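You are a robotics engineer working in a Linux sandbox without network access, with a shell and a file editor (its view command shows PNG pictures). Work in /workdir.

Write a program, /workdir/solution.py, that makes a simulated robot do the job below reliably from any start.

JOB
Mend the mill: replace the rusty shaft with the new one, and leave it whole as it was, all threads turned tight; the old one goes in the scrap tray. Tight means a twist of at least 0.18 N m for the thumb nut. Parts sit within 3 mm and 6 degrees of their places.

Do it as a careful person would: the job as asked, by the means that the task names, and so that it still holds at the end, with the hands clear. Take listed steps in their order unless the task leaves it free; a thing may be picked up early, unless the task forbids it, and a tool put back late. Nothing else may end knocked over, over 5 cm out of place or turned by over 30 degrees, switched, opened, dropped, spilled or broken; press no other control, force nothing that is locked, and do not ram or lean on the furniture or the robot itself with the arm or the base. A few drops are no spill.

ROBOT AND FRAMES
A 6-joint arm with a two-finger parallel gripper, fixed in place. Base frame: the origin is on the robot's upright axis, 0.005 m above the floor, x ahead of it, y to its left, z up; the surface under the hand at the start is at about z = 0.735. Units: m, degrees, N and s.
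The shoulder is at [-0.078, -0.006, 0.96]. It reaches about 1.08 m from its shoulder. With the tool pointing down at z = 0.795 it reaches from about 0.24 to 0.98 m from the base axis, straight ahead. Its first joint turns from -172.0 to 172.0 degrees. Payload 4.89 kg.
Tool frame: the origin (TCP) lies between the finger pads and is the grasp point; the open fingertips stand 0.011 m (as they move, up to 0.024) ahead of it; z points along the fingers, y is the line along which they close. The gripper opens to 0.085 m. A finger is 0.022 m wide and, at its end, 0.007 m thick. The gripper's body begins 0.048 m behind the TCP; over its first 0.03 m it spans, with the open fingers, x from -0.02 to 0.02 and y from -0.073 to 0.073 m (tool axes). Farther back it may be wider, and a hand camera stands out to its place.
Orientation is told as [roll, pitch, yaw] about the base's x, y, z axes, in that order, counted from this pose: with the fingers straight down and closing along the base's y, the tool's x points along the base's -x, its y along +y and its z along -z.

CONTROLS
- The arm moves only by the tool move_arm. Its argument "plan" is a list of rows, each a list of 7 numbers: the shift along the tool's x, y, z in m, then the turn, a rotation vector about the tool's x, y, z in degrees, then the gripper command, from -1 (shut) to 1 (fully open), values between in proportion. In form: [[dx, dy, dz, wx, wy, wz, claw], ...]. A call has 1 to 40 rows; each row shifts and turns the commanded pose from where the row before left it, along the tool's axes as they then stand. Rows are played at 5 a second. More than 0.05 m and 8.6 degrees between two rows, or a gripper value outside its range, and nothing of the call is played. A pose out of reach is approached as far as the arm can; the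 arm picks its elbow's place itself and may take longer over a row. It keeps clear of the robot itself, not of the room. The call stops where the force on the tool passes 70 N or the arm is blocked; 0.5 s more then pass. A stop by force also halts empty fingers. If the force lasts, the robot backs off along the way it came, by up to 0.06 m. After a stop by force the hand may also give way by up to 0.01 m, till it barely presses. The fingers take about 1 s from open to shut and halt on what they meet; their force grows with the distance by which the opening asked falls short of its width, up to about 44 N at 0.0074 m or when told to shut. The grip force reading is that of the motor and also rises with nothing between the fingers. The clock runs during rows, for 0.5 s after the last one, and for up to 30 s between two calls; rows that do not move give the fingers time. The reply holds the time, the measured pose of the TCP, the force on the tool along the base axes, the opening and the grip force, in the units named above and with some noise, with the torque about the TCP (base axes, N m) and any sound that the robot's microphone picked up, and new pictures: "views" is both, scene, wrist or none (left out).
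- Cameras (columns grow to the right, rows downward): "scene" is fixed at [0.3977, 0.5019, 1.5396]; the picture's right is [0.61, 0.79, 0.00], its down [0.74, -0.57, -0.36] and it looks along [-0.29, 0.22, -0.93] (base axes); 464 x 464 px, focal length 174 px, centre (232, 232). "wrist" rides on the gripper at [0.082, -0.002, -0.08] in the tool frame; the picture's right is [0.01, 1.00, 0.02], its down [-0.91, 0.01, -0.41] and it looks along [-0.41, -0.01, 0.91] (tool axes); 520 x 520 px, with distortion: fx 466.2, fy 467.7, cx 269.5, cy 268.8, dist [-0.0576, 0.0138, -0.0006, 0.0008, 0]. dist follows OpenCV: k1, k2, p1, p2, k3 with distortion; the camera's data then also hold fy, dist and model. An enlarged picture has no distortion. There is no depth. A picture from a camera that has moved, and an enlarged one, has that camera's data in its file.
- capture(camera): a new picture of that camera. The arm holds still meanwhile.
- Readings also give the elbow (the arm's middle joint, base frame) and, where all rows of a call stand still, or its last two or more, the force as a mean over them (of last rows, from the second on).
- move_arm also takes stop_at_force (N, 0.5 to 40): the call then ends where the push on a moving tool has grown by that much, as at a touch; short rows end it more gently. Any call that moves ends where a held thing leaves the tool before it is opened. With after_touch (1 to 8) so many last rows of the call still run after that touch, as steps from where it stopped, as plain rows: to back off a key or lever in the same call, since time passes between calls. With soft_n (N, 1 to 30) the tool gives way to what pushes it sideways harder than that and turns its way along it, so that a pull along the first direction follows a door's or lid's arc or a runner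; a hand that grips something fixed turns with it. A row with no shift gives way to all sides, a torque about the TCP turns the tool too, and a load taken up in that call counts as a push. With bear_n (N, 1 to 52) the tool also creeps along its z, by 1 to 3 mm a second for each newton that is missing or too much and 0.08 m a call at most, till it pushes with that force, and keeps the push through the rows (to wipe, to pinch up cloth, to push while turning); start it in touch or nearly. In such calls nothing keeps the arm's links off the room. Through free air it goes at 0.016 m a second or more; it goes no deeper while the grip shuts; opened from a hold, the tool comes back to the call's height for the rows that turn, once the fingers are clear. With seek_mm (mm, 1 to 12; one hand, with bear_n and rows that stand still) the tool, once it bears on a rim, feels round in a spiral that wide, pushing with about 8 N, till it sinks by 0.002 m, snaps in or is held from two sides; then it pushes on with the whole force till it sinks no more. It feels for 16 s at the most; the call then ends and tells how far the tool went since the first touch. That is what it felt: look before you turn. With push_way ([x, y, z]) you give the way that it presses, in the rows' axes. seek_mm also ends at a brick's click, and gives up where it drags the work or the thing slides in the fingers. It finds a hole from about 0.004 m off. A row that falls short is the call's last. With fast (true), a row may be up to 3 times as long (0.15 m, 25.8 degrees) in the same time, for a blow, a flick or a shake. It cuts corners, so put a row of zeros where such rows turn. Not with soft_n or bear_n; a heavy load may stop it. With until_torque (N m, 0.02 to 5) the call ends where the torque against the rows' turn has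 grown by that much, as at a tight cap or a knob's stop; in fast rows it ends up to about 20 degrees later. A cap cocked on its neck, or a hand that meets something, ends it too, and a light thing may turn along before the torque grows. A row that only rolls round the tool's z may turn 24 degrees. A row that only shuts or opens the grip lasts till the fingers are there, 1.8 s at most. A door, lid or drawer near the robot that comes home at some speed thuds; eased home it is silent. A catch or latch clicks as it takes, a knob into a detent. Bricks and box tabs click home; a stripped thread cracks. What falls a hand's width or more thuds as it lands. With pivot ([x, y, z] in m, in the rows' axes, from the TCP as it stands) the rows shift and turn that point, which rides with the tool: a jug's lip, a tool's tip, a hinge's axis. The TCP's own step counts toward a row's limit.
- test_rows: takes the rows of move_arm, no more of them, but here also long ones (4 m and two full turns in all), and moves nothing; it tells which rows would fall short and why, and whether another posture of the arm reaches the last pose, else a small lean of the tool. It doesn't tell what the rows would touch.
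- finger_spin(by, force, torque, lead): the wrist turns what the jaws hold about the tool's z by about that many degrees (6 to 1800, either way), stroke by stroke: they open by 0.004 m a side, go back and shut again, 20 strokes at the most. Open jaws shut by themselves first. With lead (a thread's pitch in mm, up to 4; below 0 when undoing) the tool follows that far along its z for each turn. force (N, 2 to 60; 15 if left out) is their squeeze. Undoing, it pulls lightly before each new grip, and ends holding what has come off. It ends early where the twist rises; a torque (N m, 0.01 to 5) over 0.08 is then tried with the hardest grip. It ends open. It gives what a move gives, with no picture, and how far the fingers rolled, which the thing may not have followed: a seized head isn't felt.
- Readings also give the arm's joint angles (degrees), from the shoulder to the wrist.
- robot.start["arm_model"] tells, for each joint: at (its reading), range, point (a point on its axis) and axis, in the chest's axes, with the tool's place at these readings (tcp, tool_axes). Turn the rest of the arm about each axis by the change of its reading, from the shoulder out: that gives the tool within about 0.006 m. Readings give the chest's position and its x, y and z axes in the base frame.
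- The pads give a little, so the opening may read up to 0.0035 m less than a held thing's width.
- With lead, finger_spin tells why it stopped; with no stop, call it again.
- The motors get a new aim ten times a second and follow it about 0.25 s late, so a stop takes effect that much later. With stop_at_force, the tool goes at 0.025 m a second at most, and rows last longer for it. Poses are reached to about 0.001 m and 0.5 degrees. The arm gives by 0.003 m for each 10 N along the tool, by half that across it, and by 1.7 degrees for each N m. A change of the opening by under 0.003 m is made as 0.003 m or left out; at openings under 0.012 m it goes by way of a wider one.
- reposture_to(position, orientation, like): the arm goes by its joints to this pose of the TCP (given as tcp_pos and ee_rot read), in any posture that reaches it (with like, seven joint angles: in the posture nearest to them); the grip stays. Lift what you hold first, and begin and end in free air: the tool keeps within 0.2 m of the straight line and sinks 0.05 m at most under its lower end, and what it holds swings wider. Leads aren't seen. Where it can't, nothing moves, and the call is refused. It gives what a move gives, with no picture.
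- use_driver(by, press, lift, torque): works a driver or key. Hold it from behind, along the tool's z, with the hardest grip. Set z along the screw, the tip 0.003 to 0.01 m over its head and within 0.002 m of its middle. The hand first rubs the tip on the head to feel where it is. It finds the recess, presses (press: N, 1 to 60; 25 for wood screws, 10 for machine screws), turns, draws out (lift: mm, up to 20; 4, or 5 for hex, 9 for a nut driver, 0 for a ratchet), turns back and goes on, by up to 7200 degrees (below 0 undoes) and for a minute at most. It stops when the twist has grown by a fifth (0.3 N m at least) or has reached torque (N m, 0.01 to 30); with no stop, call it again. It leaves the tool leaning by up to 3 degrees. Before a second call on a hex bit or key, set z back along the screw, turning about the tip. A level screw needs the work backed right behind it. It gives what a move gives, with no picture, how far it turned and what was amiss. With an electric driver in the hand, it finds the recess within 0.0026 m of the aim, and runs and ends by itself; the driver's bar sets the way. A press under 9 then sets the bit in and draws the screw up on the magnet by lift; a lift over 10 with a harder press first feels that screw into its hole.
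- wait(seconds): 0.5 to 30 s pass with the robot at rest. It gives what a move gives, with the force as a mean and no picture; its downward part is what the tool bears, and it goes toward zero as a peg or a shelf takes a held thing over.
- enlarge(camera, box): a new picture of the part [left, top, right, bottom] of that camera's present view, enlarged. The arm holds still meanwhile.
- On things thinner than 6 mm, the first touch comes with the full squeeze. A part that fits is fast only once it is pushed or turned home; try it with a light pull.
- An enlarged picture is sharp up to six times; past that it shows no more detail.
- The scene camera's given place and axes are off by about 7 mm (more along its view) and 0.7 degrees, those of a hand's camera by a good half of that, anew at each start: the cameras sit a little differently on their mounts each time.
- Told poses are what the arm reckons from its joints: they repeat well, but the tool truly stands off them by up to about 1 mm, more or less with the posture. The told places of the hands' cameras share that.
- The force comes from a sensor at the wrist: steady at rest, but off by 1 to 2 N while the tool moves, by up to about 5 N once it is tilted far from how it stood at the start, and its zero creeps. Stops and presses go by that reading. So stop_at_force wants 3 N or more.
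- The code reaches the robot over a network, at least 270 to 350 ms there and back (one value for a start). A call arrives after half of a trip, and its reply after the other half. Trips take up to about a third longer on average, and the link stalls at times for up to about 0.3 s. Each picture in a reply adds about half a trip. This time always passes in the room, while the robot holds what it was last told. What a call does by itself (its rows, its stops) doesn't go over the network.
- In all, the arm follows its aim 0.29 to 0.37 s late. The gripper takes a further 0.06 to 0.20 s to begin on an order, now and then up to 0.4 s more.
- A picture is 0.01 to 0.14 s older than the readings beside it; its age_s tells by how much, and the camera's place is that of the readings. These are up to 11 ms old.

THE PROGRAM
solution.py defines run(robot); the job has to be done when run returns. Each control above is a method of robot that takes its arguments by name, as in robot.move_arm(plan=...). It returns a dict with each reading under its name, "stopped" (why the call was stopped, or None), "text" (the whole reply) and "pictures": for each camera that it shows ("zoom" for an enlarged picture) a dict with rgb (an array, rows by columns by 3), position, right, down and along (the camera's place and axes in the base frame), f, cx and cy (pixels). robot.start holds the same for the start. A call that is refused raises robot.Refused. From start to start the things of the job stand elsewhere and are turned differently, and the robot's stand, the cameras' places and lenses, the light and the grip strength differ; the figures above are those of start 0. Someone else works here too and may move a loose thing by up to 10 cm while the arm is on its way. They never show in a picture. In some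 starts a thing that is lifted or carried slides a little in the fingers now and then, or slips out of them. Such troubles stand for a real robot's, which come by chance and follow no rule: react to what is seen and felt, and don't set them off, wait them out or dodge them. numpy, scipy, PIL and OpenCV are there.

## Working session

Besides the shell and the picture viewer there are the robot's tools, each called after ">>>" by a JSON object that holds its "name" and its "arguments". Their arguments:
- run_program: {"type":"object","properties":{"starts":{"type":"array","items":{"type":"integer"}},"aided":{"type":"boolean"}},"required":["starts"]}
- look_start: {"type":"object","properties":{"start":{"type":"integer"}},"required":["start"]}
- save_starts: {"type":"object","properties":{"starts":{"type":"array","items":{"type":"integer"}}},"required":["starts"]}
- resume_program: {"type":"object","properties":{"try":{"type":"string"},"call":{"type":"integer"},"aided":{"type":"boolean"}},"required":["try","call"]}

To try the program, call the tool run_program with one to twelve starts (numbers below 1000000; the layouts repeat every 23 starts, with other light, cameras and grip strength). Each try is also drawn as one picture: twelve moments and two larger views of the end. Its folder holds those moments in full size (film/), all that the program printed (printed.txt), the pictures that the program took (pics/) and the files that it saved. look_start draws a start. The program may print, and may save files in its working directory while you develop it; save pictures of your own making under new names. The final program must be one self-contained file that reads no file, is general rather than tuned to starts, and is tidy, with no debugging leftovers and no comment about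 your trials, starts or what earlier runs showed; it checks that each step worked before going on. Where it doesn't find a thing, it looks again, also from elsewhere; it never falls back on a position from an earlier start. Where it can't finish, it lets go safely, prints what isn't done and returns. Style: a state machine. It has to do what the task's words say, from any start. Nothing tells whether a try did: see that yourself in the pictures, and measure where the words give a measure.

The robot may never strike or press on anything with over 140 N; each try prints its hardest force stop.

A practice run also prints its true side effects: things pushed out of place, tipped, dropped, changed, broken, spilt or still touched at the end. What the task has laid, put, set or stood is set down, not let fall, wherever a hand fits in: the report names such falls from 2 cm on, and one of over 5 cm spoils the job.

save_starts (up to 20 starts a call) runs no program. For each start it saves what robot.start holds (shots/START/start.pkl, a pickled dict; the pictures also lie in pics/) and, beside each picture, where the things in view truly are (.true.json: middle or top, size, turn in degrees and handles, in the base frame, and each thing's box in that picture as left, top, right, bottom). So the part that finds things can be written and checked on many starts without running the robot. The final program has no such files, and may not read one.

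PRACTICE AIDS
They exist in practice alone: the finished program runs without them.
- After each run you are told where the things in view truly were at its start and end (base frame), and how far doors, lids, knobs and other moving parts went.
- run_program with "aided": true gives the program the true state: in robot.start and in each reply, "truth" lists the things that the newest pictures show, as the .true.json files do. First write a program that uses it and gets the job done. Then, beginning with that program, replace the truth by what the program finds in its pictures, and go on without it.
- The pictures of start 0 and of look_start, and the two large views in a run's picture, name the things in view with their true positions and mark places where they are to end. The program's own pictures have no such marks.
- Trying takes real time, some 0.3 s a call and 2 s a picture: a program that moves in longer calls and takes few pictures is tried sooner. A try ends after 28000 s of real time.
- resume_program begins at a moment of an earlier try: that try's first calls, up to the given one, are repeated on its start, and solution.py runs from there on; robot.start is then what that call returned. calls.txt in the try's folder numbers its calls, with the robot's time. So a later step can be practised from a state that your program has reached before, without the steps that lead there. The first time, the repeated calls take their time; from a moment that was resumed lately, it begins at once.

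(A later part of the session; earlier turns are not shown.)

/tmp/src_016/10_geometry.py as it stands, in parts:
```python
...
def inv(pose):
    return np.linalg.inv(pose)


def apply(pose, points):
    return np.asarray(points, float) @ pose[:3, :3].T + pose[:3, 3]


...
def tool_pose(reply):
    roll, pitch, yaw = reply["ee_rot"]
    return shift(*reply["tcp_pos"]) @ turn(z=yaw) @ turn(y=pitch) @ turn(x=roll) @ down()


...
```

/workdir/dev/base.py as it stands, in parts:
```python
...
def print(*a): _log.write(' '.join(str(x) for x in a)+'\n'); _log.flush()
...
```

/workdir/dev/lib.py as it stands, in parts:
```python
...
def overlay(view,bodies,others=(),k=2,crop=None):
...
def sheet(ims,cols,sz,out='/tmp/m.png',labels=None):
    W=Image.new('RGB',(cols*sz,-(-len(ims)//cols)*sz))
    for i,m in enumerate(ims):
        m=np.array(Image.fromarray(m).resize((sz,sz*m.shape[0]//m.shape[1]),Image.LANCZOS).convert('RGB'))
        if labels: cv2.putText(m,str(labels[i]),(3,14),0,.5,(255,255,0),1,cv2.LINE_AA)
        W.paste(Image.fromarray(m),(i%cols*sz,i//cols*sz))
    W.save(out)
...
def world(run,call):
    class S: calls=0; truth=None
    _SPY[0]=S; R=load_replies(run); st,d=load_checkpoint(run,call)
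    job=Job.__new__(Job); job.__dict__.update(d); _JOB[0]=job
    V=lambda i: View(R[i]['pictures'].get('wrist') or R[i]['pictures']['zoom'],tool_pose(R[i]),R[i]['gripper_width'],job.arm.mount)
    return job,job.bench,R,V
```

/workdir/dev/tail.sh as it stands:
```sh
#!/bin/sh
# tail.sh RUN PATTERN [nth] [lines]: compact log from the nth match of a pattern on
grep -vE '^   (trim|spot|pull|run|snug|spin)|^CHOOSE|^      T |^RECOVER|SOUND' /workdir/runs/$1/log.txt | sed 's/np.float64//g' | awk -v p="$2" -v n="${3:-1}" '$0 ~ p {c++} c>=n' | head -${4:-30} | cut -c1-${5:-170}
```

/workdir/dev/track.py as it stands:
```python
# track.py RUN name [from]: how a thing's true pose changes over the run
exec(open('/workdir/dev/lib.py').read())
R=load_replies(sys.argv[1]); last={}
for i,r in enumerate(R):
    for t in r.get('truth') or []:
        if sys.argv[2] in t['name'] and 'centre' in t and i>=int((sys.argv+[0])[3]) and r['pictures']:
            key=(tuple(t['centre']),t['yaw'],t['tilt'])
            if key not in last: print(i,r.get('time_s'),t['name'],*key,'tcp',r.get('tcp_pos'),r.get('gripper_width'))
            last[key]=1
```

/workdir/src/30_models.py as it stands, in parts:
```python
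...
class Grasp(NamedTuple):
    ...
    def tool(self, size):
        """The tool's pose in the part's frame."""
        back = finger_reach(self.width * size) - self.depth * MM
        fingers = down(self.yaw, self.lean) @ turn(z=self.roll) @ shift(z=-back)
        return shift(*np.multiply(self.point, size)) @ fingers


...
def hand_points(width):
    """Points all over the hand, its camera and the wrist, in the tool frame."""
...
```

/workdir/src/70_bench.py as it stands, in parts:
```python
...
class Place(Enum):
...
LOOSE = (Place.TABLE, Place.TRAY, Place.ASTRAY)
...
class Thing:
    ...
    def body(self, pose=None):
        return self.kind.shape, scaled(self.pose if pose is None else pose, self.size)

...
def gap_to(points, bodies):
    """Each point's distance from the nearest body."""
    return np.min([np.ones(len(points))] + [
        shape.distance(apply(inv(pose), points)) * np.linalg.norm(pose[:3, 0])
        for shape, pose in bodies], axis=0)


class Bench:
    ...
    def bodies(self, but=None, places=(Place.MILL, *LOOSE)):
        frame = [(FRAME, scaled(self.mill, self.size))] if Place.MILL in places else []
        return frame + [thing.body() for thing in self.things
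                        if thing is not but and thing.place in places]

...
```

>>> {"name": "run_program", "arguments": {"starts": [38,47,49,53,56,63,72,78,83,87,77,80], "aided": true}}

```text
start 38: the program ran to its end; ended at 1281 s after 384 calls; force stops 0; side effects: none; picture: runs/027_start38/film.png
truly, at the start (base frame, m): new shaft middle [0.626, 0.661, 0.806], turned -23.0 degrees; ring burr middle [0.449, 0.701, 0.833], turned -42.0 degrees; brass hopper middle [0.449, 0.701, 0.859], turned -42.0 degrees; bridge bar middle [0.449, 0.701, 0.886], turned -42.0 degrees; mill crank middle [0.476, 0.676, 0.93], turned -42.0 degrees; scrap tray top [0.655, 0.421, 0.752], turned -30.0 degrees
truly, at the end (base frame, m): new shaft middle [0.449, 0.701, 0.868], turned -42.0 degrees; ring burr middle [0.449, 0.702, 0.833], turned -42.0 degrees; brass hopper middle [0.449, 0.701, 0.859], turned -43.0 degrees; bridge bar middle [0.449, 0.701, 0.886], turned -43.0 degrees; spacer collar middle [0.449, 0.701, 0.9], turned -65.0 degrees; mill crank middle [0.477, 0.675, 0.93], turned -42.0 degrees; thumb nut middle [0.408, 0.738, 0.897], turned -114.0 degrees; thumb nut middle [0.489, 0.664, 0.897], turned 67.0 degrees; rusty shaft middle [0.654, 0.422, 0.764], turned -120.0 degrees; scrap tray top [0.655, 0.421, 0.752], turned -30.0 degrees; scrap tray middle [0.655, 0.421, 0.765], turned -30.0 degrees; wooden block middle [0.712, 0.611, 0.763], turned 3.0 degrees
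park: practice drop of the collar
seat: practice drop of the bridge bar
The mill is mended and the rusty shaft lies in the scrap tray.

start 47: the program ran to its end; ended at 761 s after 199 calls; force stops 0; side effects: mill shaft old was dropped, not set down; picture: runs/027_start47/film.png
truly, at the start (base frame, m): ring burr middle [0.688, 0.238, 0.82], turned -94.0 degrees; brass hopper middle [0.688, 0.238, 0.848], turned -94.0 degrees; bridge bar middle [0.688, 0.238, 0.876], turned -94.0 degrees; spacer collar middle [0.688, 0.237, 0.891], turned -94.0 degrees; mill crank middle [0.685, 0.198, 0.922], turned -94.0 degrees; thumb nut middle [0.692, 0.295, 0.889], turned -138.0 degrees; thumb nut middle [0.684, 0.181, 0.889], turned 134.0 degrees; rusty shaft middle [0.688, 0.237, 0.857], turned -94.0 degrees; scrap tray top [0.617, -0.073, 0.736], turned -77.0 degrees
truly, at the end (base frame, m): 
park: practice drop of the collar
park: practice drop of the hopper
park: practice drop of the ring burr
scrap: practice drop of the rusty shaft
grasp: the hand can't get at the rusty shaft
Not done: the new shaft is not in the mill; the ring burr is not in the mill; the hopper is not in the mill; the bridge bar is not in the mill; the left nut is not in the mill; the right nut is not in the mill; the collar is not in the mill; the crank is not in the mill; the rusty shaft is not in the scrap tray; the nuts have not been tightened.

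start 49: the program ran to its end; ended at 1438 s after 394 calls; force stops 0; side effects: mill bridge was dropped, not set down; picture: runs/027_start49/film.png
truly, at the start (base frame, m): new shaft middle [0.645, 0.617, 0.795], turned -150.0 degrees; brass hopper middle [0.391, 0.717, 0.848], turned -38.0 degrees; bridge bar middle [0.392, 0.717, 0.876], turned -38.0 degrees; mill crank middle [0.422, 0.693, 0.92], turned -38.0 degrees; thumb nut middle [0.348, 0.75, 0.889], turned -43.0 degrees; scrap tray top [0.622, 0.458, 0.74], turned -30.0 degrees
truly, at the end (base frame, m): new shaft middle [0.392, 0.717, 0.857], turned -131.0 degrees; ring burr middle [0.392, 0.717, 0.821], turned 104.0 degrees; brass hopper middle [0.391, 0.716, 0.848], turned -138.0 degrees; bridge bar middle [0.317, 0.636, 0.741], turned -60.0 degrees; spacer collar middle [0.197, 0.641, 0.747], turned 118.0 degrees; mill crank middle [0.318, 0.573, 0.759], turned -47.0 degrees; thumb nut middle [0.231, 0.706, 0.744], turned 179.0 degrees; thumb nut middle [0.422, 0.521, 0.744], turned 43.0 degrees; rusty shaft middle [0.621, 0.459, 0.753], turned -118.0 degrees; scrap tray top [0.622, 0.458, 0.74], turned -30.0 degrees; grounds box middle [0.383, 0.706, 0.771], turned -38.0 degrees; wooden block middle [0.541, 0.683, 0.771], turned -73.0 degrees
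park: practice drop of the collar
park: practice drop of the bridge bar
park: practice drop of the hopper
park: practice drop of the ring burr
seat: practice drop of the new shaft
seat: practice drop of the ring burr
grasp: the fingers met something on their way to the bridge bar
grasp: the fingers met something on their way to the bridge bar
grasp: the fingers met something on their way to the bridge bar
grasp: the fingers met something on their way to the bridge bar
grasp: the fingers met something on their way to the bridge bar
grasp: the fingers met something on their way to the bridge bar
grasp: the fingers met something on their way to the bridge bar
locate: could not pick up the bridge bar
Not done: the bridge bar is not in the mill; the left nut is not in the mill; the right nut is not in the mill; the collar is not in the mill; the crank is not in the mill; the nuts have not been tightened.

start 53: the program ran to its end; ended at 1268 s after 373 calls; force stops 0; side effects: mill bridge was dropped, not set down; picture: runs/027_start53/film.png
truly, at the start (base frame, m): new shaft middle [0.556, 0.577, 0.808], turned -158.0 degrees; brass hopper middle [0.481, 0.671, 0.863], turned -48.0 degrees; bridge bar middle [0.481, 0.671, 0.891], turned -48.0 degrees; mill crank middle [0.507, 0.642, 0.936], turned -48.0 degrees; thumb nut middle [0.443, 0.713, 0.904], turned -77.0 degrees; thumb nut middle [0.519, 0.63, 0.904], turned -142.0 degrees; rusty shaft middle [0.481, 0.671, 0.871], turned -48.0 degrees; scrap tray top [0.676, 0.387, 0.752], turned -51.0 degrees; scrap tray middle [0.676, 0.387, 0.765], turned -51.0 degrees
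truly, at the end (base frame, m): 
park: practice drop of the collar
park: practice drop of the bridge bar
park: practice drop of the ring burr
seat: practice drop of the new shaft
seat: practice drop of the ring burr
locate: could not pick up the bridge bar
Not done: the bridge bar is not in the mill; the left nut is not in the mill; the right nut is not in the mill; the collar is not in the mill; the crank is not in the mill; the nuts have not been tightened.

start 56: the program ran to its end; ended at 1567 s after 462 calls; force stops 0; side effects: none; picture: runs/027_start56/film.png
truly, at the start (base frame, m): new shaft middle [0.598, 0.655, 0.791], turned 29.0 degrees; ring burr middle [0.382, 0.662, 0.817], turned -40.0 degrees; brass hopper middle [0.382, 0.662, 0.843], turned -40.0 degrees; bridge bar middle [0.382, 0.662, 0.87], turned -40.0 degrees; mill crank middle [0.41, 0.639, 0.913], turned -40.0 degrees; thumb nut middle [0.341, 0.696, 0.88], turned -40.0 degrees; rusty shaft middle [0.382, 0.662, 0.852], turned -40.0 degrees; scrap tray top [0.613, 0.396, 0.737], turned -25.0 degrees
truly, at the end (base frame, m): new shaft middle [0.383, 0.662, 0.851], turned 50.0 degrees; ring burr middle [0.382, 0.662, 0.816], turned -46.0 degrees; brass hopper middle [0.382, 0.662, 0.843], turned 70.0 degrees; bridge bar middle [0.382, 0.662, 0.87], turned -39.0 degrees; spacer collar middle [0.383, 0.662, 0.883], turned 62.0 degrees; mill crank middle [0.411, 0.639, 0.913], turned -40.0 degrees; thumb nut middle [0.341, 0.696, 0.88], turned 178.0 degrees; thumb nut middle [0.423, 0.627, 0.88], turned 43.0 degrees; rusty shaft middle [0.612, 0.394, 0.75], turned -115.0 degrees; scrap tray top [0.613, 0.396, 0.737], turned -25.0 degrees; scrap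 tray middle [0.613, 0.396, 0.752], turned -25.0 degrees; wooden block middle [0.551, 0.576, 0.748], turned -22.0 degrees
park: practice drop of the bridge bar
park: practice drop of the hopper
park: practice drop of the ring burr
seat: practice drop of the hopper
seat: practice drop of the bridge bar
The mill is mended and the rusty shaft lies in the scrap tray.

start 63: the program ran to its end; ended at 2080 s after 443 calls; force stops 0; side effects: mill shaft old was dropped, not set down; picture: runs/027_start63/film.png
truly, at the start (base frame, m): new shaft middle [0.664, 0.62, 0.804], turned 113.0 degrees; ring burr middle [0.424, 0.711, 0.83], turned -48.0 degrees; brass hopper middle [0.423, 0.711, 0.856], turned -48.0 degrees; bridge bar middle [0.423, 0.711, 0.883], turned -48.0 degrees; spacer collar middle [0.423, 0.711, 0.897], turned -48.0 degrees; mill crank middle [0.448, 0.684, 0.926], turned -48.0 degrees; thumb nut middle [0.459, 0.671, 0.895], turned 153.0 degrees; rusty shaft middle [0.423, 0.711, 0.864], turned -48.0 degrees; scrap tray top [0.629, 0.426, 0.751], turned -32.0 degrees
truly, at the end (base frame, m): new shaft middle [0.423, 0.711, 0.864], turned -50.0 degrees; ring burr middle [0.423, 0.711, 0.83], turned -62.0 degrees; brass hopper middle [0.28, 0.826, 0.77], turned -54.0 degrees; bridge bar middle [0.394, 0.471, 0.752], turned -48.0 degrees; spacer collar middle [0.259, 0.621, 0.757], turned 160.0 degrees; mill crank middle [0.348, 0.577, 0.769], turned 3.0 degrees; thumb nut middle [0.323, 0.702, 0.754], turned 103.0 degrees; thumb nut middle [0.468, 0.486, 0.754], turned 1.0 degrees; rusty shaft middle [0.645, 0.406, 0.764], turned 77.0 degrees; scrap tray top [0.628, 0.427, 0.751], turned -32.0 degrees;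 grounds box middle [0.414, 0.702, 0.78], turned -48.0 degrees; wooden block middle [0.548, 0.615, 0.762], turned -56.0 degrees; leaflet middle [0.472, 1.076, 0.872], turned -58.0 degrees
park: practice drop of the crank
park: practice drop of the collar
park: practice drop of the left nut
park: practice drop of the hopper
the hopper is nowhere to be seen
grasp: the fingers met something on their way to the ring burr
the hopper is nowhere to be seen
grasp: the fingers met something on their way to the ring burr
the hopper is nowhere to be seen
grasp: the fingers met something on their way to the ring burr
recover: stopped in row 3: the held thing left the tool; the commanded pose is now the measured one
the hopper is nowhere to be seen
grasp: the fingers met something on their way to the ring burr
recover: stopped in row 2: the held thing left the tool; the commanded pose is now the measured one
the hopper is nowhere to be seen
grasp: the fingers met something on their way to the ring burr
the hopper is nowhere to be seen
grasp: the fingers met something on their way to the ring burr
the hopper is nowhere to be seen
grasp: the fingers met something on their way to the ring burr
scrap: practice drop of the rusty shaft
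seat: practice drop of the new shaft
seat: practice drop of the hopper
locate: could not pick up the hopper
Not done: the hopper is not in the mill; the bridge bar is not in the mill; the left nut is not in the mill; the right nut is not in the mill; the collar is not in the mill; the crank is not in the mill; the nuts have not been tightened.

start 72: the program ran to its end; ended at 1640 s after 465 calls; force stops 0; side effects: mill shaft was dropped, not set down; mill ring was dropped, not set down; mill bridge was dropped, not set down; picture: runs/027_start72/film.png
truly, at the start (base frame, m): new shaft middle [0.68, 0.598, 0.797], turned -167.0 degrees; ring burr middle [0.391, 0.717, 0.825], turned -38.0 degrees; brass hopper middle [0.391, 0.717, 0.853], turned -38.0 degrees; bridge bar middle [0.392, 0.717, 0.881], turned -38.0 degrees; spacer collar middle [0.392, 0.716, 0.896], turned -38.0 degrees; mill crank middle [0.423, 0.692, 0.927], turned -38.0 degrees; thumb nut middle [0.436, 0.682, 0.895], turned 174.0 degrees; rusty shaft middle [0.392, 0.716, 0.862], turned -38.0 degrees; scrap tray top [0.622, 0.458, 0.74], turned -30.0 degrees; grounds box middle [0.383, 0.706, 0.772], turned -38.0 degrees
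truly, at the end (base frame, m): new shaft middle [0.392, 0.717, 0.862], turned 52.0 degrees; ring burr middle [0.392, 0.717, 0.825], turned 127.0 degrees; brass hopper middle [0.392, 0.717, 0.853], turned -39.0 degrees; bridge bar middle [0.392, 0.717, 0.881], turned -38.0 degrees; spacer collar middle [0.392, 0.717, 0.896], turned -40.0 degrees; mill crank middle [0.422, 0.692, 0.927], turned -38.0 degrees; thumb nut middle [0.347, 0.752, 0.893], turned 5.0 degrees; thumb nut middle [0.436, 0.682, 0.893], turned 0.0 degrees; rusty shaft middle [0.622, 0.459, 0.753], turned -120.0 degrees; scrap tray top [0.622, 0.458, 0.74], turned -30.0 degrees; scrap tray middle [0.622, 0.458, 0.754], turned -30.0 degrees; wooden block middle [0.586, 0.681, 0.772], turned 30.0 degrees
park: practice drop of the bridge bar
park: practice drop of the ring burr
seat: practice drop of the new shaft
grasp: the fingers met something on their way to the new shaft
seat: practice drop of the ring burr
seat: the part left the fingers
seat: practice drop of the left nut
The mill is mended and the rusty shaft lies in the scrap tray.

start 78: the program ran to its end; ended at 1746 s after 521 calls; force stops 0; side effects: none; picture: runs/027_start78/film.png
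truly, at the start (base frame, m): new shaft middle [0.429, 0.627, 0.8], turned -117.0 degrees; brass hopper middle [0.35, 0.762, 0.856], turned -44.0 degrees; bridge bar middle [0.35, 0.762, 0.884], turned -44.0 degrees; mill crank middle [0.378, 0.734, 0.93], turned -44.0 degrees; scrap tray top [0.582, 0.49, 0.744], turned -52.0 degrees
truly, at the end (base frame, m): new shaft middle [0.35, 0.761, 0.865], turned -134.0 degrees; ring burr middle [0.35, 0.762, 0.828], turned -119.0 degrees; brass hopper middle [0.349, 0.762, 0.856], turned -45.0 degrees; bridge bar middle [0.35, 0.761, 0.884], turned -44.0 degrees; spacer collar middle [0.349, 0.76, 0.899], turned 68.0 degrees; mill crank middle [0.378, 0.733, 0.93], turned -44.0 degrees; thumb nut middle [0.309, 0.802, 0.896], turned 36.0 degrees; thumb nut middle [0.391, 0.722, 0.896], turned -159.0 degrees; rusty shaft middle [0.582, 0.491, 0.757], turned 38.0 degrees; scrap tray top [0.582, 0.49, 0.744], turned -52.0 degrees; scrap tray middle [0.582, 0.49, 0.759], turned -52.0 degrees; wooden block middle [0.512, 0.675, 0.755], turned -58.0 degrees
park: practice drop of the collar
scrap: practice drop of the rusty shaft
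seat: practice drop of the ring burr
seat: practice drop of the bridge bar
seat: practice drop of the crank
The mill is mended and the rusty shaft lies in the scrap tray.

start 83: the program ran to its end; ended at 672 s after 189 calls; force stops 0; side effects: mill shaft old was dropped, not set down; mill bridge was dropped, not set down; picture: runs/027_start83/film.png
truly, at the start (base frame, m): new shaft middle [0.593, 0.546, 0.803], turned -161.0 degrees; ring burr middle [0.462, 0.582, 0.828], turned -50.0 degrees; brass hopper middle [0.462, 0.582, 0.854], turned -50.0 degrees; bridge bar middle [0.462, 0.582, 0.881], turned -50.0 degrees; mill crank middle [0.486, 0.553, 0.924], turned -50.0 degrees; thumb nut middle [0.496, 0.541, 0.893], turned -101.0 degrees; scrap tray top [0.624, 0.31, 0.75], turned -46.0 degrees; scrap tray middle [0.624, 0.31, 0.764], turned -46.0 degrees; grounds box middle [0.452, 0.573, 0.779], turned -50.0 degrees; wooden block middle [0.653, 0.449, 0.779], turned -37.0 degrees
truly, at the end (base frame, m): new shaft middle [0.593, 0.546, 0.803], turned -161.0 degrees; ring burr middle [0.372, 0.371, 0.757], turned -49.0 degrees; brass hopper middle [0.282, 0.492, 0.769], turned 50.0 degrees; bridge bar middle [0.412, 0.47, 0.75], turned -61.0 degrees; spacer collar middle [0.374, 0.453, 0.756], turned -38.0 degrees; mill crank middle [0.373, 0.544, 0.762], turned -57.0 degrees; thumb nut middle [0.478, 0.388, 0.753], turned 108.0 degrees; rusty shaft middle [0.627, 0.415, 0.759], turned -87.0 degrees; scrap tray top [0.627, 0.308, 0.75], turned -47.0 degrees; wooden block middle [0.653, 0.449, 0.779], turned -37.0 degrees; scrap tray middle [0.627, 0.308, 0.764], turned -47.0 degrees; grounds box middle [0.452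, 0.573, 0.779], turned -50.0 degrees
park: practice drop of the crank
park: practice drop of the bridge bar
park: practice drop of the hopper
scrap: practice drop of the rusty shaft
grasp: the hand can't get at the rusty shaft
Not done: the new shaft is not in the mill; the ring burr is not in the mill; the hopper is not in the mill; the bridge bar is not in the mill; the left nut is not in the mill; the right nut is not in the mill; the collar is not in the mill; the crank is not in the mill; the rusty shaft is not in the scrap tray; the nuts have not been tightened.

start 87: the program ran to its end; ended at 2966 s after 752 calls; force stops 0; side effects: none; picture: runs/027_start87/film.png
truly, at the start (base frame, m): new shaft middle [0.503, 0.53, 0.802], turned 70.0 degrees; ring burr middle [0.369, 0.575, 0.829], turned -46.0 degrees; brass hopper middle [0.369, 0.575, 0.855], turned -46.0 degrees; bridge bar middle [0.369, 0.575, 0.882], turned -46.0 degrees; spacer collar middle [0.369, 0.575, 0.896], turned -46.0 degrees; mill crank middle [0.395, 0.548, 0.926], turned -46.0 degrees; thumb nut middle [0.332, 0.614, 0.893], turned -46.0 degrees; thumb nut middle [0.407, 0.536, 0.894], turned 123.0 degrees; rusty shaft middle [0.369, 0.575, 0.863], turned -46.0 degrees; scrap tray top [0.58, 0.32, 0.749], turned -65.0 degrees
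truly, at the end (base frame, m): new shaft middle [0.369, 0.576, 0.863], turned 44.0 degrees; ring burr middle [0.369, 0.575, 0.829], turned -46.0 degrees; brass hopper middle [0.368, 0.576, 0.855], turned -46.0 degrees; bridge bar middle [0.369, 0.576, 0.882], turned -46.0 degrees; spacer collar middle [0.37, 0.575, 0.896], turned -63.0 degrees; mill crank middle [0.245, 0.475, 0.754], turned -46.0 degrees; thumb nut middle [0.332, 0.614, 0.893], turned 94.0 degrees; thumb nut middle [0.407, 0.536, 0.893], turned 104.0 degrees; rusty shaft middle [0.579, 0.32, 0.761], turned 25.0 degrees; scrap tray top [0.58, 0.32, 0.749], turned -65.0 degrees; grounds box middle [0.36, 0.566, 0.778], turned -46.0 degrees
park: practice drop of the crank
park: practice drop of the left nut
park: practice drop of the bridge bar
seat: practice drop of the ring burr
seat: practice drop of the bridge bar
seat: practice drop of the crank
seat: could not seat the crank
Not done: the crank is not in the mill.
give_up: the crank does not come to rest where it should

start 77: the program ran to its end; ended at 814 s after 199 calls; force stops 0; side effects: mill shaft old was dropped, not set down; picture: runs/027_start77/film.png
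truly, at the start (base frame, m): new shaft middle [0.369, 0.56, 0.793], turned 52.0 degrees; ring burr middle [0.381, 0.74, 0.82], turned -42.0 degrees; brass hopper middle [0.381, 0.74, 0.848], turned -42.0 degrees; bridge bar middle [0.381, 0.74, 0.876], turned -42.0 degrees; spacer collar middle [0.381, 0.74, 0.891], turned -42.0 degrees; mill crank middle [0.41, 0.714, 0.922], turned -42.0 degrees; thumb nut middle [0.423, 0.703, 0.889], turned 57.0 degrees; rusty shaft middle [0.381, 0.74, 0.857], turned -42.0 degrees; scrap tray top [0.584, 0.474, 0.737], turned -50.0 degrees; wooden block middle [0.446, 0.585, 0.748], turned -43.0 degrees
truly, at the end (base frame, m): new shaft middle [0.369, 0.56, 0.793], turned 52.0 degrees; ring burr middle [0.232, 0.86, 0.745], turned -37.0 degrees; brass hopper middle [0.564, 0.668, 0.757], turned -53.0 degrees; bridge bar middle [0.277, 0.546, 0.738], turned -43.0 degrees; spacer collar middle [0.216, 0.71, 0.743], turned -41.0 degrees; mill crank middle [0.23, 0.649, 0.756], turned -173.0 degrees; thumb nut middle [0.202, 0.786, 0.74], turned -60.0 degrees; thumb nut middle [0.44, 0.469, 0.74], turned -99.0 degrees; rusty shaft middle [0.506, 0.703, 0.746], turned -134.0 degrees; scrap tray top [0.584, 0.474, 0.737], turned -50.0 degrees; grounds box middle [0.371, 0.73, 0.768], turned -42.0 degrees
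park: practice drop of the crank
park: practice drop of the ring burr
scrap: practice drop of the rusty shaft
locate: the rusty shaft is nowhere to be seen
Not done: the new shaft is not in the mill; the ring burr is not in the mill; the hopper is not in the mill; the bridge bar is not in the mill; the left nut is not in the mill; the right nut is not in the mill; the collar is not in the mill; the crank is not in the mill; the rusty shaft is not in the scrap tray; the nuts have not been tightened.

start 80: the program ran to its end; ended at 1762 s after 287 calls; force stops 0; side effects: none; picture: runs/027_start80/film.png
truly, at the start (base frame, m): new shaft middle [0.38, 0.747, 0.8], turned -108.0 degrees; brass hopper middle [0.376, 0.621, 0.852], turned -51.0 degrees; bridge bar middle [0.376, 0.621, 0.879], turned -51.0 degrees; mill crank middle [0.399, 0.591, 0.923], turned -51.0 degrees; thumb nut middle [0.342, 0.663, 0.891], turned 35.0 degrees; rusty shaft middle [0.376, 0.621, 0.86], turned -51.0 degrees; scrap tray top [0.53, 0.342, 0.746], turned -41.0 degrees; scrap tray middle [0.53, 0.342, 0.76], turned -41.0 degrees
truly, at the end (base frame, m): new shaft middle [0.38, 0.747, 0.8], turned -108.0 degrees; ring burr middle [0.376, 0.621, 0.826], turned -49.0 degrees; brass hopper middle [0.367, 0.6, 0.849], turned -69.0 degrees; bridge bar middle [0.248, 0.481, 0.746], turned -52.0 degrees; spacer collar middle [0.317, 0.486, 0.752], turned -51.0 degrees; mill crank middle [0.18, 0.651, 0.764], turned 4.0 degrees; thumb nut middle [0.24, 0.575, 0.749], turned -124.0 degrees; rusty shaft middle [0.374, 0.615, 0.862], turned -52.0 degrees; scrap tray top [0.53, 0.342, 0.746], turned -41.0 degrees; grounds box middle [0.365, 0.613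, 0.775], turned -51.0 degrees; wooden block middle [0.511, 0.54, 0.756], turned -59.0 degrees
park: practice drop of the crank
the crank is nowhere to be seen
the crank is nowhere to be seen
park: practice drop of the right nut
the crank is nowhere to be seen
the crank is nowhere to be seen
park: practice drop of the bridge bar
the crank is nowhere to be seen
park: practice drop of the hopper
the crank is nowhere to be seen
grasp: the fingers met something on their way to the ring burr
grasp: the hand can't get at the right nut
Not done: the new shaft is not in the mill; the hopper is not in the mill; the bridge bar is not in the mill; the left nut is not in the mill; the right nut is not in the mill; the collar is not in the mill; the crank is not in the mill; the rusty shaft is not in the scrap tray; the nuts have not been tightened.
```

```bash
cd /workdir; echo == 47; dev/tail.sh 027_start47 'SELF DROP rusty' 1 14; echo == 83; dev/tail.sh 027_start83 'SELF DROP rusty' 1 12; echo == 77; dev/tail.sh 027_start77 'SELF DROP rusty' 1 14; echo == 49; dev/tail.sh 027_start49 'LOCATE bridge' 3 10; echo == 53; dev/tail.sh 027_start53 'LOCATE bridge' 3 12
```

```text
== 47
   SELF DROP rusty shaft row 17
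!! TROUBLE Trouble('practice drop of the rusty shaft')
LOCATE rusty shaft t 700.1 call 192
   tray 147 (array([0.6157, -0.0726, 0.7322]), 102.90160256458421, array([0.9629, 0.9484, 1.0732]))
   on rusty shaft [(68, [122.0, -58.0, 20.0], 98), (-25, [121.0, -59.0, 20.0], 77), (-48, [101.0, -50.0, 61.0], 122)]
   confirm rusty shaft 89 [0.6431 0.0547 0.7533] 98 dark True
GRASP rusty shaft t 756.1 call 198
   plan inf ((0, 0, 60), 11.5, 28, 90, 60, 5, 97.5, 0.0, 0.0) rel yaw 27
!! TROUBLE Hopeless("the hand can't get at the rusty shaft")
GIVE_UP rusty shaft t 756.1 call 198
WITHDRAW rusty shaft t 756.1 call 198
== 83
   SELF DROP rusty shaft row 17
!! TROUBLE Trouble('practice drop of the rusty shaft')
   FALLEN rusty shaft mill frame [233.0, 20.0, 13.0] tilt 97 tool [272.0, -33.0, 132.0]
LOCATE rusty shaft t 612.6 call 182
   tray 117 (array([0.6260, 0.3066, 0.7464]), 132.7442415409123, array([1.0433, 0.9636, 1.0095]))
   on rusty shaft [(71, [111.0, -32.0, 26.0], 101), (-32, [119.0, -43.0, 14.0], 70), (-38, [95.0, -27.0, 64.0], 122)]
   confirm rusty shaft 108 [0.5709 0.4212 0.7658] 98 dark False
GRASP rusty shaft t 667.4 call 188
   plan inf ((0, 0, 60), 11.5, 28, 90, 60, 5, 97.5, 0.0, 0.0) rel yaw 46
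!! TROUBLE Hopeless("the hand can't get at the rusty shaft")
GIVE_UP rusty shaft t 667.4 call 188
WITHDRAW rusty shaft t 667.4 call 188
== 77
   SELF DROP rusty shaft row 11
!! TROUBLE Trouble('practice drop of the rusty shaft')
   FALLEN rusty shaft mill frame [119.0, 54.0, 12.0] tilt 98 tool [185.0, -25.0, 203.0]
LOCATE rusty shaft t 612 call 174
   tray 168 (array([0.5844, 0.4751, 0.7345]), 130.23801247719138, array([1.0861, 0.9744, 1.0659]))
   on rusty shaft [(-24, [-86.0, -62.0, 19.0], 93), (-61, [72.0, -64.0, 14.0], 70), (-74, [64.0, -3.0, 65.0], 120)]
   search rusty shaft (0, 0, 0) -18 [0.2756 0.6501 0.7345]
   search rusty shaft (0, 97.5, 0) 28 [0.4647 0.6613 0.7551]
   confirm rusty shaft 23 [0.4654 0.6609 0.7551] 98 dark True
   on rusty shaft [(-97, [11.0, -9.0, 73.0], 2), (-130, [-13.0, -5.0, 92.0], 99)]
   on rusty shaft [(-20, [55.0, 3.0, 10.0], 2), (52, [-5.0, 22.0, 32.0], 99)]
   confirm rusty shaft 16 [0.4033 0.7612 0.7675] 99 dark True
   search rusty shaft (0, 0, 0) 15 [0.2051 0.7813 0.7345]
   search rusty shaft (0, 97.5, 0) 59 [0.4647 0.6610 0.7551]
== 49
LOCATE bridge bar t 1157 call 312
   confirm bridge bar 252 [0.3164 0.6360 0.7362] 0 dark True
   square 0.85 [0.2 0.1 -0.6] -3.622
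GRASP bridge bar t 1175 call 318
   plan inf ((0, 0, 1.8), 23.2, 38, 0, 0, 0.0, -0.0, 0.0, 0.0) rel yaw -128
   confirm crank 129 [0.2880 0.5959 0.7361] 0 dark False
GRASP crank t 1184 call 320
   plan 3.19 ((0, 0, 2.8), 21.6, 36, 180, 0, 0.0, -0.0, 0.0, 0.0) rel yaw 70
   seen 94 21 [4.6 4.6 0.0] [0.0 0.0 -5.0]
LOCATE crank t 1190 call 321
== 53
LOCATE bridge bar t 756.5 call 220
   confirm bridge bar 219 [0.3935 0.6123 0.7473] 0 dark True
   square 0.9 [0.0 0.6 -0.9] -42.33
GRASP bridge bar t 775.8 call 226
   plan inf ((0, 0, 1.8), 23.2, 38, 0, 0, 0.0, -0.0, 0.0, 0.0) rel yaw -126
   confirm crank 243 [0.3797 0.5656 0.7474] 0 dark False
GRASP crank t 784.8 call 228
   plan 5.95 ((73.2, 0, 28), 22.6, 34, 90, 0, 2, -0.0, 0.0, 0.0) rel yaw -12
   seen 132 132 [-0.1 -0.1 -0.0] [-0.0 0.0 0.1]
LIFT crank t 797 call 232
   gripped 0.0235 [0.0 -0.2 0.1]
   grip 111 gain -2 px 1 [0.3 0.1 -0.2] [0.3 0.2 0.3] w 0.0235 
```

```bash
cd /workdir && echo == 63; dev/tail.sh 027_start63 'SELF DROP hopper' 1 16 200; dev/tail.sh 027_start63 'SELF DROP hopper' 2 5;  echo == 80; dev/tail.sh 027_start80 'SELF DROP crank' 1 16 200; echo == 87; dev/tail.sh 027_start87 'SELF DROP crank' 2 40 130
```

```text
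== 63
   SELF DROP hopper row 3
!! TROUBLE Trouble('practice drop of the hopper')
   FALLEN brass hopper mill frame [11.0, -21.0, 105.0] tilt 33 tool [-67.0, -54.0, 252.0]
LOCATE hopper t 582.7 call 177
   search hopper (0, 0, 0) -98 [0.6 1.0 0.7]
   search hopper (0, 66.7, 0) -58 [0.4659 0.8903 0.7741]
   search hopper (0, 180, 0) -30 [0.5042 0.9352 0.7930]
   on hopper [(-182, [18.0, -35.0, 95.0], 1), (-134, [31.0, -14.0, 125.0], 67), (-119, [12.0, -25.0, 144.0], 178)]
   on hopper [(-91, [13.0, -27.0, 73.0], 2), (-115, [-3.0, -11.0, 100.0], 66), (-160, [11.0, -13.0, 121.0], 178)]
   on hopper [(17, [-22.0, 17.0, 10.0], 2), (-29, [11.0, 42.0, 43.0], 75), (8, [-13.0, 22.0, 58.0], 179)]
   search hopper (0, 0, 0) -91 [0.6197 0.6250 0.7478]
   search hopper (0, 66.7, 0) 15 [0.5 1.0 0.8]
   search hopper (0, 180, 0) -39 [0.5179 0.9204 0.7929]
   search hopper (0, 0, 0) -80 [0.4 1.1 0.7]
   search hopper (0, 66.7, 0) 12 [0.8 1.0 0.8]
   search hopper (0, 180, 0) -2 [0.8 1.0 0.8]
   SELF DROP hopper row 3
!! TROUBLE Trouble('practice drop of the hopper')
   FALLEN brass hopper mill frame [-181.0, -30.0, 22.0] tilt 0 tool [-111.0, -57.0, 206.0]
LOCATE hopper t 2077 call 442
!! TROUBLE Hopeless('could not pick up the hopper')
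== 80
   SELF DROP crank row 3
!! TROUBLE Trouble('practice drop of the crank')
   FALLEN mill crank mill frame [198.0, -202.0, 12.0] tilt 86 tool [15.0, -96.0, 186.0]
LOCATE crank t 109.3 call 23
   search crank (0, 0, 0) -2 [0.3953 0.7658 0.7415]
   search crank (90, 0, 0) -46 [0.5573 0.3754 0.7527]
   search crank (-90, 0, 0) -2 [0.3679 0.3005 0.7527]
   on crank [(-44, [54.0, 2.0, 143.0], 2), (-1, [25.0, -16.0, 157.0], 86), (-80, [20.0, 14.0, 156.0], 87)]
   on crank [(-9, [-57.0, 1.0, 135.0], 8), (-27, [58.0, 2.0, 148.0], 83), (-40, [-59.0, -4.0, 141.0], 87)]
   on crank [(-6, [-21.0, 31.0, 95.0], 4), (-4, [42.0, -7.0, 117.0], 96), (2, [32.0, 47.0, 106.0], 91)]
   on crank [(-4, [20.0, -16.0, 72.0], 2), (-8, [-53.0, 12.0, 85.0], 90), (-3, [56.0, 68.0, 86.0], 94)]
   on crank [(15, [-3.0, -5.0, 6.0], 6), (3, [-79.0, -53.0, 19.0], 85), (1, [-25.0, -24.0, 21.0], 89)]
   search crank (0, 0, 0) -11 [0.5035 0.4201 0.7415]
   search crank (90, 0, 0) -14 [0.4969 0.3282 0.7527]
   search crank (-90, 0, 0) -45 [0.4997 0.2761 0.7527]
   search crank (0, 0, 0) -1 [0.2 0.2 0.7]
== 87
   SELF DROP crank row 6
!! TROUBLE Trouble('practice drop of the crank')
   FALLEN mill crank mill frame [-36.0, -184.0, 9.0] tilt 159 tool [5.0, -90.0, 186.0]
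LOCATE crank t 1610 call 467
   search crank (0, 0, 0) 88 [0.1861 0.5041 0.7451]
   search crank (90, 0, 0) 3 [0.2244 0.4422 0.7563]
   search crank (-90, 0, 0) 23 [0.2387 0.4450 0.7563]
   confirm crank 105 [0.1885 0.5050 0.7453] 8 dark False
   square 0.85 [-0.1 -0.0 -0.8] 10.19
GRASP crank t 1643 call 475
   plan 3.07 ((0, 0, 2.8), 21.6, 36, 180, 0, 0.0, -0.0, 0.0, 0.0) rel yaw 52
   seen 22 5 [-3.3 1.7 -0.0] [0.2 0.4 3.5]
LIFT crank t 1657 call 479
   gripped 0.0208 [-0.1 -0.3 -0.0]
   grip 21 gain 11 px 8.8 [-4.8 0.3 3.6] [-0.6 -5.0 0.3] w 0.0208 
SEAT crank t 1662 call 482
   grip 26 gain 12 px 3.5 [-0.4 -0.6 -0.7] [1.7 -0.9 -0.8] w 0.0208 SLID
   grip 38 gain 19 px 10 [-1.1 0.5 -3.4] [-0.4 -14.1 -0.7] w 0.0208 SLID
   CAUGHT 16.7
   seek [-0.0015, 0.0001, -0.0009] 1691
   CAUGHT 16.3
   seek [-0.0009, 0.0031, -0.0056] 1712
   CAUGHT 10.6
   seek [0.0, 0.0012, -0.0001] 1732
   CAUGHT 10.6
SEAT crank t 1736 call 496
   grip 28 gain 10 px 1.9 [0.4 0.0 -0.9] [-0.9 0.5 -0.3] w 0.0208 
   grip 28 gain 12 px 2 [-0.1 0.3 -0.9] [-2.1 -0.3 0.2] w 0.0208 
   CAUGHT 16.6
   seek [-0.0014, -0.0013, -0.0003] 1764
   CAUGHT 16.8
   seek [0.0005, -0.0009, 0.0005] 1784
   CAUGHT 17.3
   seek [-0.0009, 0.0059, -0.0034] 1804
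   CAUGHT 15
PARK crank t 1809 call 511
   grip 31 gain 2 px 9.6 [2.8 -0.2 1.1] [1.4 10.0 -1.1] w 0.0208 
   grip 32 gain 6 px 13 [4.8 -0.1 -1.2] [0.3 15.4 -0.2] w 0.0208 
   set down at 3.9 True
LOCATE crank t 1825 call 516
```

```bash
cd /workdir && cat > /tmp/t.py <<'EOF'
exec(open('/workdir/dev/lib.py').read())
ims=[];lab=[]
for run,c,i in (('027_start47',198,198),('027_start83',188,188),('027_start77',174,179),('027_start80',23,26),('027_start49',318,313),('027_start53',226,221)):
    job,b,R,V=world(run,c); 
    ims.append(overlay(V(i),[t.body() for t in b.things if t.place in LOOSE],b.bodies(places=(Place.MILL,)),k=1)); lab.append(run)
sheet(ims,3,480,labels=lab)
EOF
python3 /tmp/t.py; dev/tail.sh 027_start49 'way to the bridge' 1 8; dev/tail.sh 027_start53 'LOCATE bridge' 4 60 | grep -E '^(LOCATE|GRASP)|plan|confirm' | head -14
```

```text
!! TROUBLE Trouble('the fingers met something on their way to the bridge bar')
LOCATE bridge bar t 1231 call 333
   confirm bridge bar 252 [0.3165 0.6358 0.7362] 0 dark True
   square 0.78 [0.1 0.1 -0.8] -3.593
GRASP bridge bar t 1250 call 339
   plan 11.18 ((28, 0, 1.8), 23.2, 32, 0, 0, 0.0, -0.0, 0.0, 0.0) rel yaw -126
   seen 123 123 [-0.0 -0.2 0.0] [0.0 0.0 0.1]
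!! TROUBLE Trouble('the fingers met something on their way to the bridge bar')
LOCATE bridge bar t 817.9 call 240
   confirm bridge bar 249 [0.3937 0.6123 0.7473] 0 dark True
GRASP bridge bar t 836.6 call 246
   plan inf ((0, 0, 1.8), 23.2, 38, 0, 0, 0.0, -0.0, 0.0, 0.0) rel yaw -126
   confirm collar 3 [0.3657 0.6617 0.7471] 0 dark True
   confirm collar 82 [0.3689 0.4913 0.7472] 0 dark False
   confirm collar 205 [0.1080 0.5560 0.7473] 0 dark True
LOCATE bridge bar t 910.2 call 258
   confirm bridge bar 260 [0.3937 0.6122 0.7474] 0 dark True
GRASP bridge bar t 928.5 call 264
   plan inf ((0, 0, 1.8), 23.2, 38, 0, 0, 0.0, -0.0, 0.0, 0.0) rel yaw -126
   confirm crank 235 [0.3691 0.4927 0.7474] 0 dark False
GRASP crank t 937.4 call 266
   plan 0.72 ((0, 0, 2.8), 21.6, 36, 0, 0, 0.0, -0.0, 0.0, 0.0) rel yaw -60
```

View /tmp/m.png

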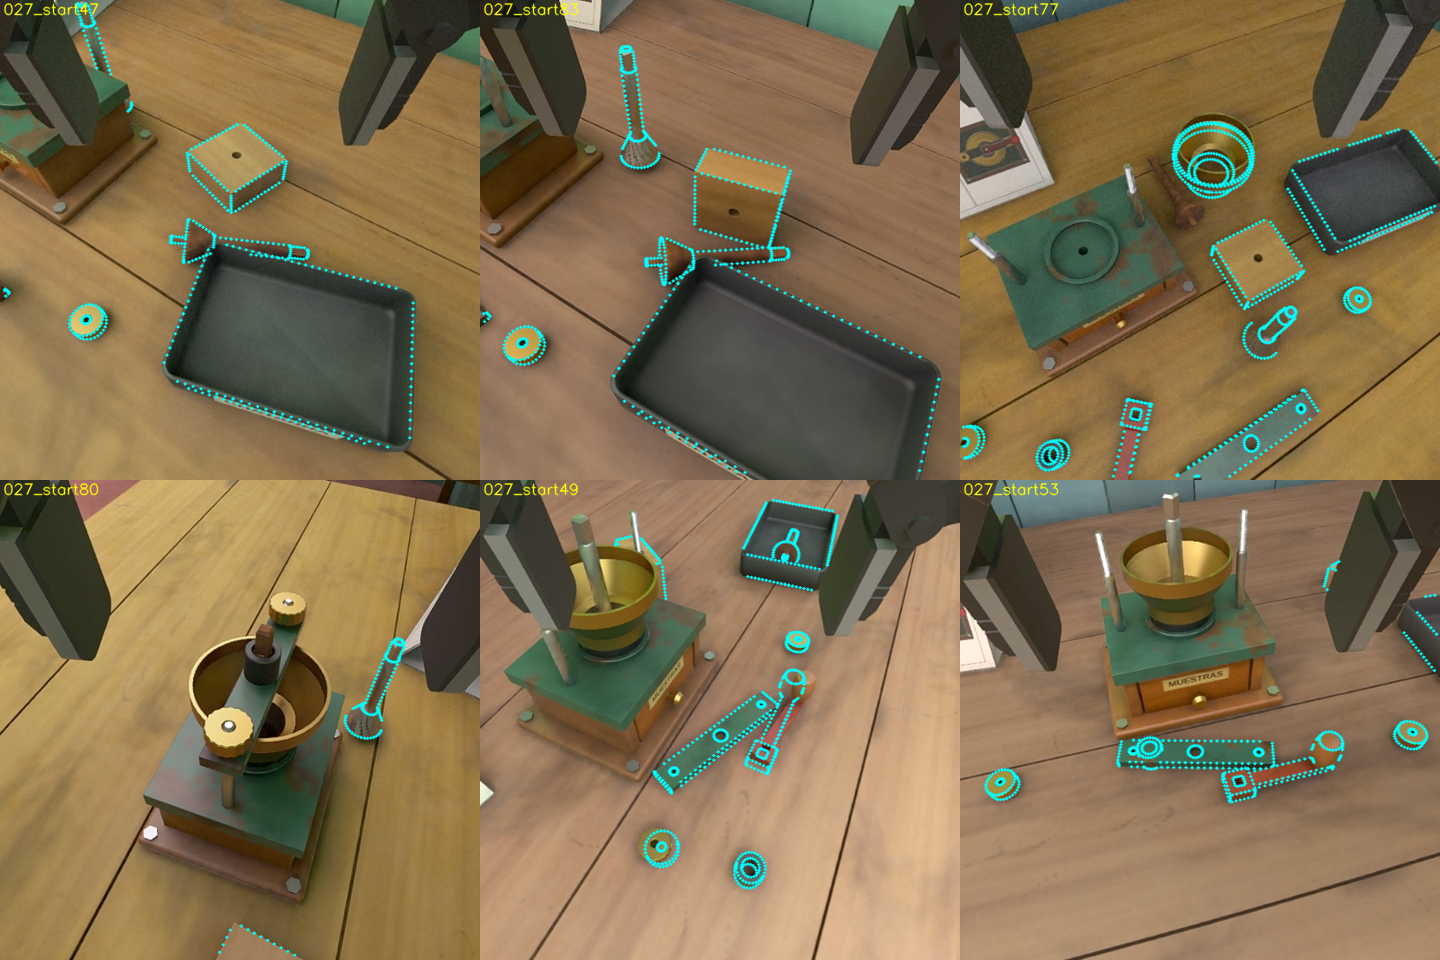

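```bash
cd /workdir && dev/tail.sh 027_start80 'SELF DROP crank' 1 40 110 | tail -25; python3 dev/track.py 027_start80 crank 20 | head -3; cat > /tmp/t.py <<'EOF'
exec(open('/workdir/dev/lib.py').read())
job,b,R,V=world('027_start49',339)
p=job.part
for i,r in enumerate(R):
    if i>325 and r.get('stopped'):
        w=r['gripper_width'];tool=tool_pose(r); pts=apply(tool,hand_points(w)); g=gap_to(pts,b.bodies(p))
        print(i,'gap',round(g.min()*1000,1),hand_points(w)[g.argmin()],'low',round((pts[:,2].min()-b.table)*1000,1), r['wrist_force'],r['torque'],'tcp in mill',apply(inv(b.mill),tool[:3,3])*1000)
job,b,R,V=world('027_start80',23)
sheet([overlay(V(i),[t.body() for t in b.things if t.place in LOOSE],b.bodies(places=(Place.MILL,)),k=1) for i in (24,25,29,30,31,36)],3,400)
EOF
python3 /tmp/t.py | head -24
```

```text
   search crank (0, 0, 0) -1 [0.2 0.2 0.7]
   search crank (90, 0, 0) -1 [0.6145 0.2022 0.7527]
   search crank (-90, 0, 0) 10 [0.3487 0.7930 0.7527]
   search crank (0, 0, 0) 22 [0.7 0.9 0.7]
   search crank (90, 0, 0) 1 [0.8 0.9 0.8]
   search crank (-90, 0, 0) 6 [0.7 0.8 0.8]
   search crank (0, 0, 0) 24 [0.7 1.0 0.7]
   search crank (90, 0, 0) -1 [0.6145 0.2022 0.7527]
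   search crank (-90, 0, 0) -5 [0.6075 0.3114 0.7527]
   confirm crank -91 [0.8 1.0 0.8] 90 dark True
   search crank (0, 0, 0) 24 [0.7 1.0 0.7]
   search crank (90, 0, 0) -11 [0.2 0.2 0.8]
   search crank (-90, 0, 0) -15 [0.6075 0.3113 0.7527]
   search crank (0, 0, 0) 24 [0.7 1.0 0.7]
   search crank (90, 0, 0) -11 [0.2 0.2 0.8]
   search crank (-90, 0, 0) -23 [0.2 0.2 0.8]
LOCATE collar t 256.2 call 39
GRASP collar t 256.2 call 39
   plan 0.27 ((0, 0, 5), 20.9, 34, 90, 0, 0.0, -0.0, 0.0, 0.0) rel yaw -24
   seen 54 54 [-0.2 -0.4 0.0] [0.0 0.0 -0.0]
LIFT collar t 277.9 call 42
   gripped 0.0209 [-0.2 0.4 -0.1]
   grip 62 gain -3 px 0.7 [0.2 -0.2 -0.2] [0.5 -0.6 0.0] w 0.0209 
PARK collar t 284.2 call 45
   grip 67 gain -1 px 1.2 [-0.1 -0.3 0.3] [0.4 -0.6 0.0] w 0.0209 
22 None mill crank (0.342, 0.34, 0.754) 64.0 86 tcp None None
237 1471.3 mill crank (0.342, 0.341, 0.754) 63.0 86 tcp [0.3366, 0.3821, 0.7673] 0.0223
239 1474.3 mill crank (0.342, 0.34, 0.765) 63.0 86 tcp [0.337, 0.3816, 0.7786] 0.0223
332 gap 3.4 [0.    0.023 0.023] low 7.2 [0.2, 0.2, 1.1] [0.01, 0.0, 0.01] tcp in mill [  16.738 -119.403   30.566]
342 gap 4.0 [ 0.    -0.023  0.023] low 7.4 [0.0, -0.5, 1.1] [0.09, -0.03, 0.0] tcp in mill [  17.547 -119.785   30.666]
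352 gap 3.1 [0.    0.023 0.023] low 7.3 [0.1, -0.2, 1.1] [0.02, 0.0, 0.0] tcp in mill [  16.84  -120.341   30.566]
362 gap 3.8 [ 0.    -0.023  0.023] low 7.3 [-0.2, -0.1, 0.1] [0.05, -0.02, 0.0] tcp in mill [  16.49  -119.089   30.566]
372 gap 3.8 [0.    0.023 0.023] low 7.3 [-0.4, 0.1, 0.4] [0.03, -0.06, 0.01] tcp in mill [  16.99  -119.077   30.566]
382 gap 2.9 [ 0.    -0.023  0.023] low 7.3 [-0.4, -0.4, 1.2] [0.09, -0.08, 0.0] tcp in mill [  16.918 -120.279   30.666]
392 gap 3.1 [0.    0.023 0.023] low 7.3 [0.4, -0.2, 0.4] [0.05, 0.04, 0.0] tcp in mill [  16.452 -120.01    30.566]
```

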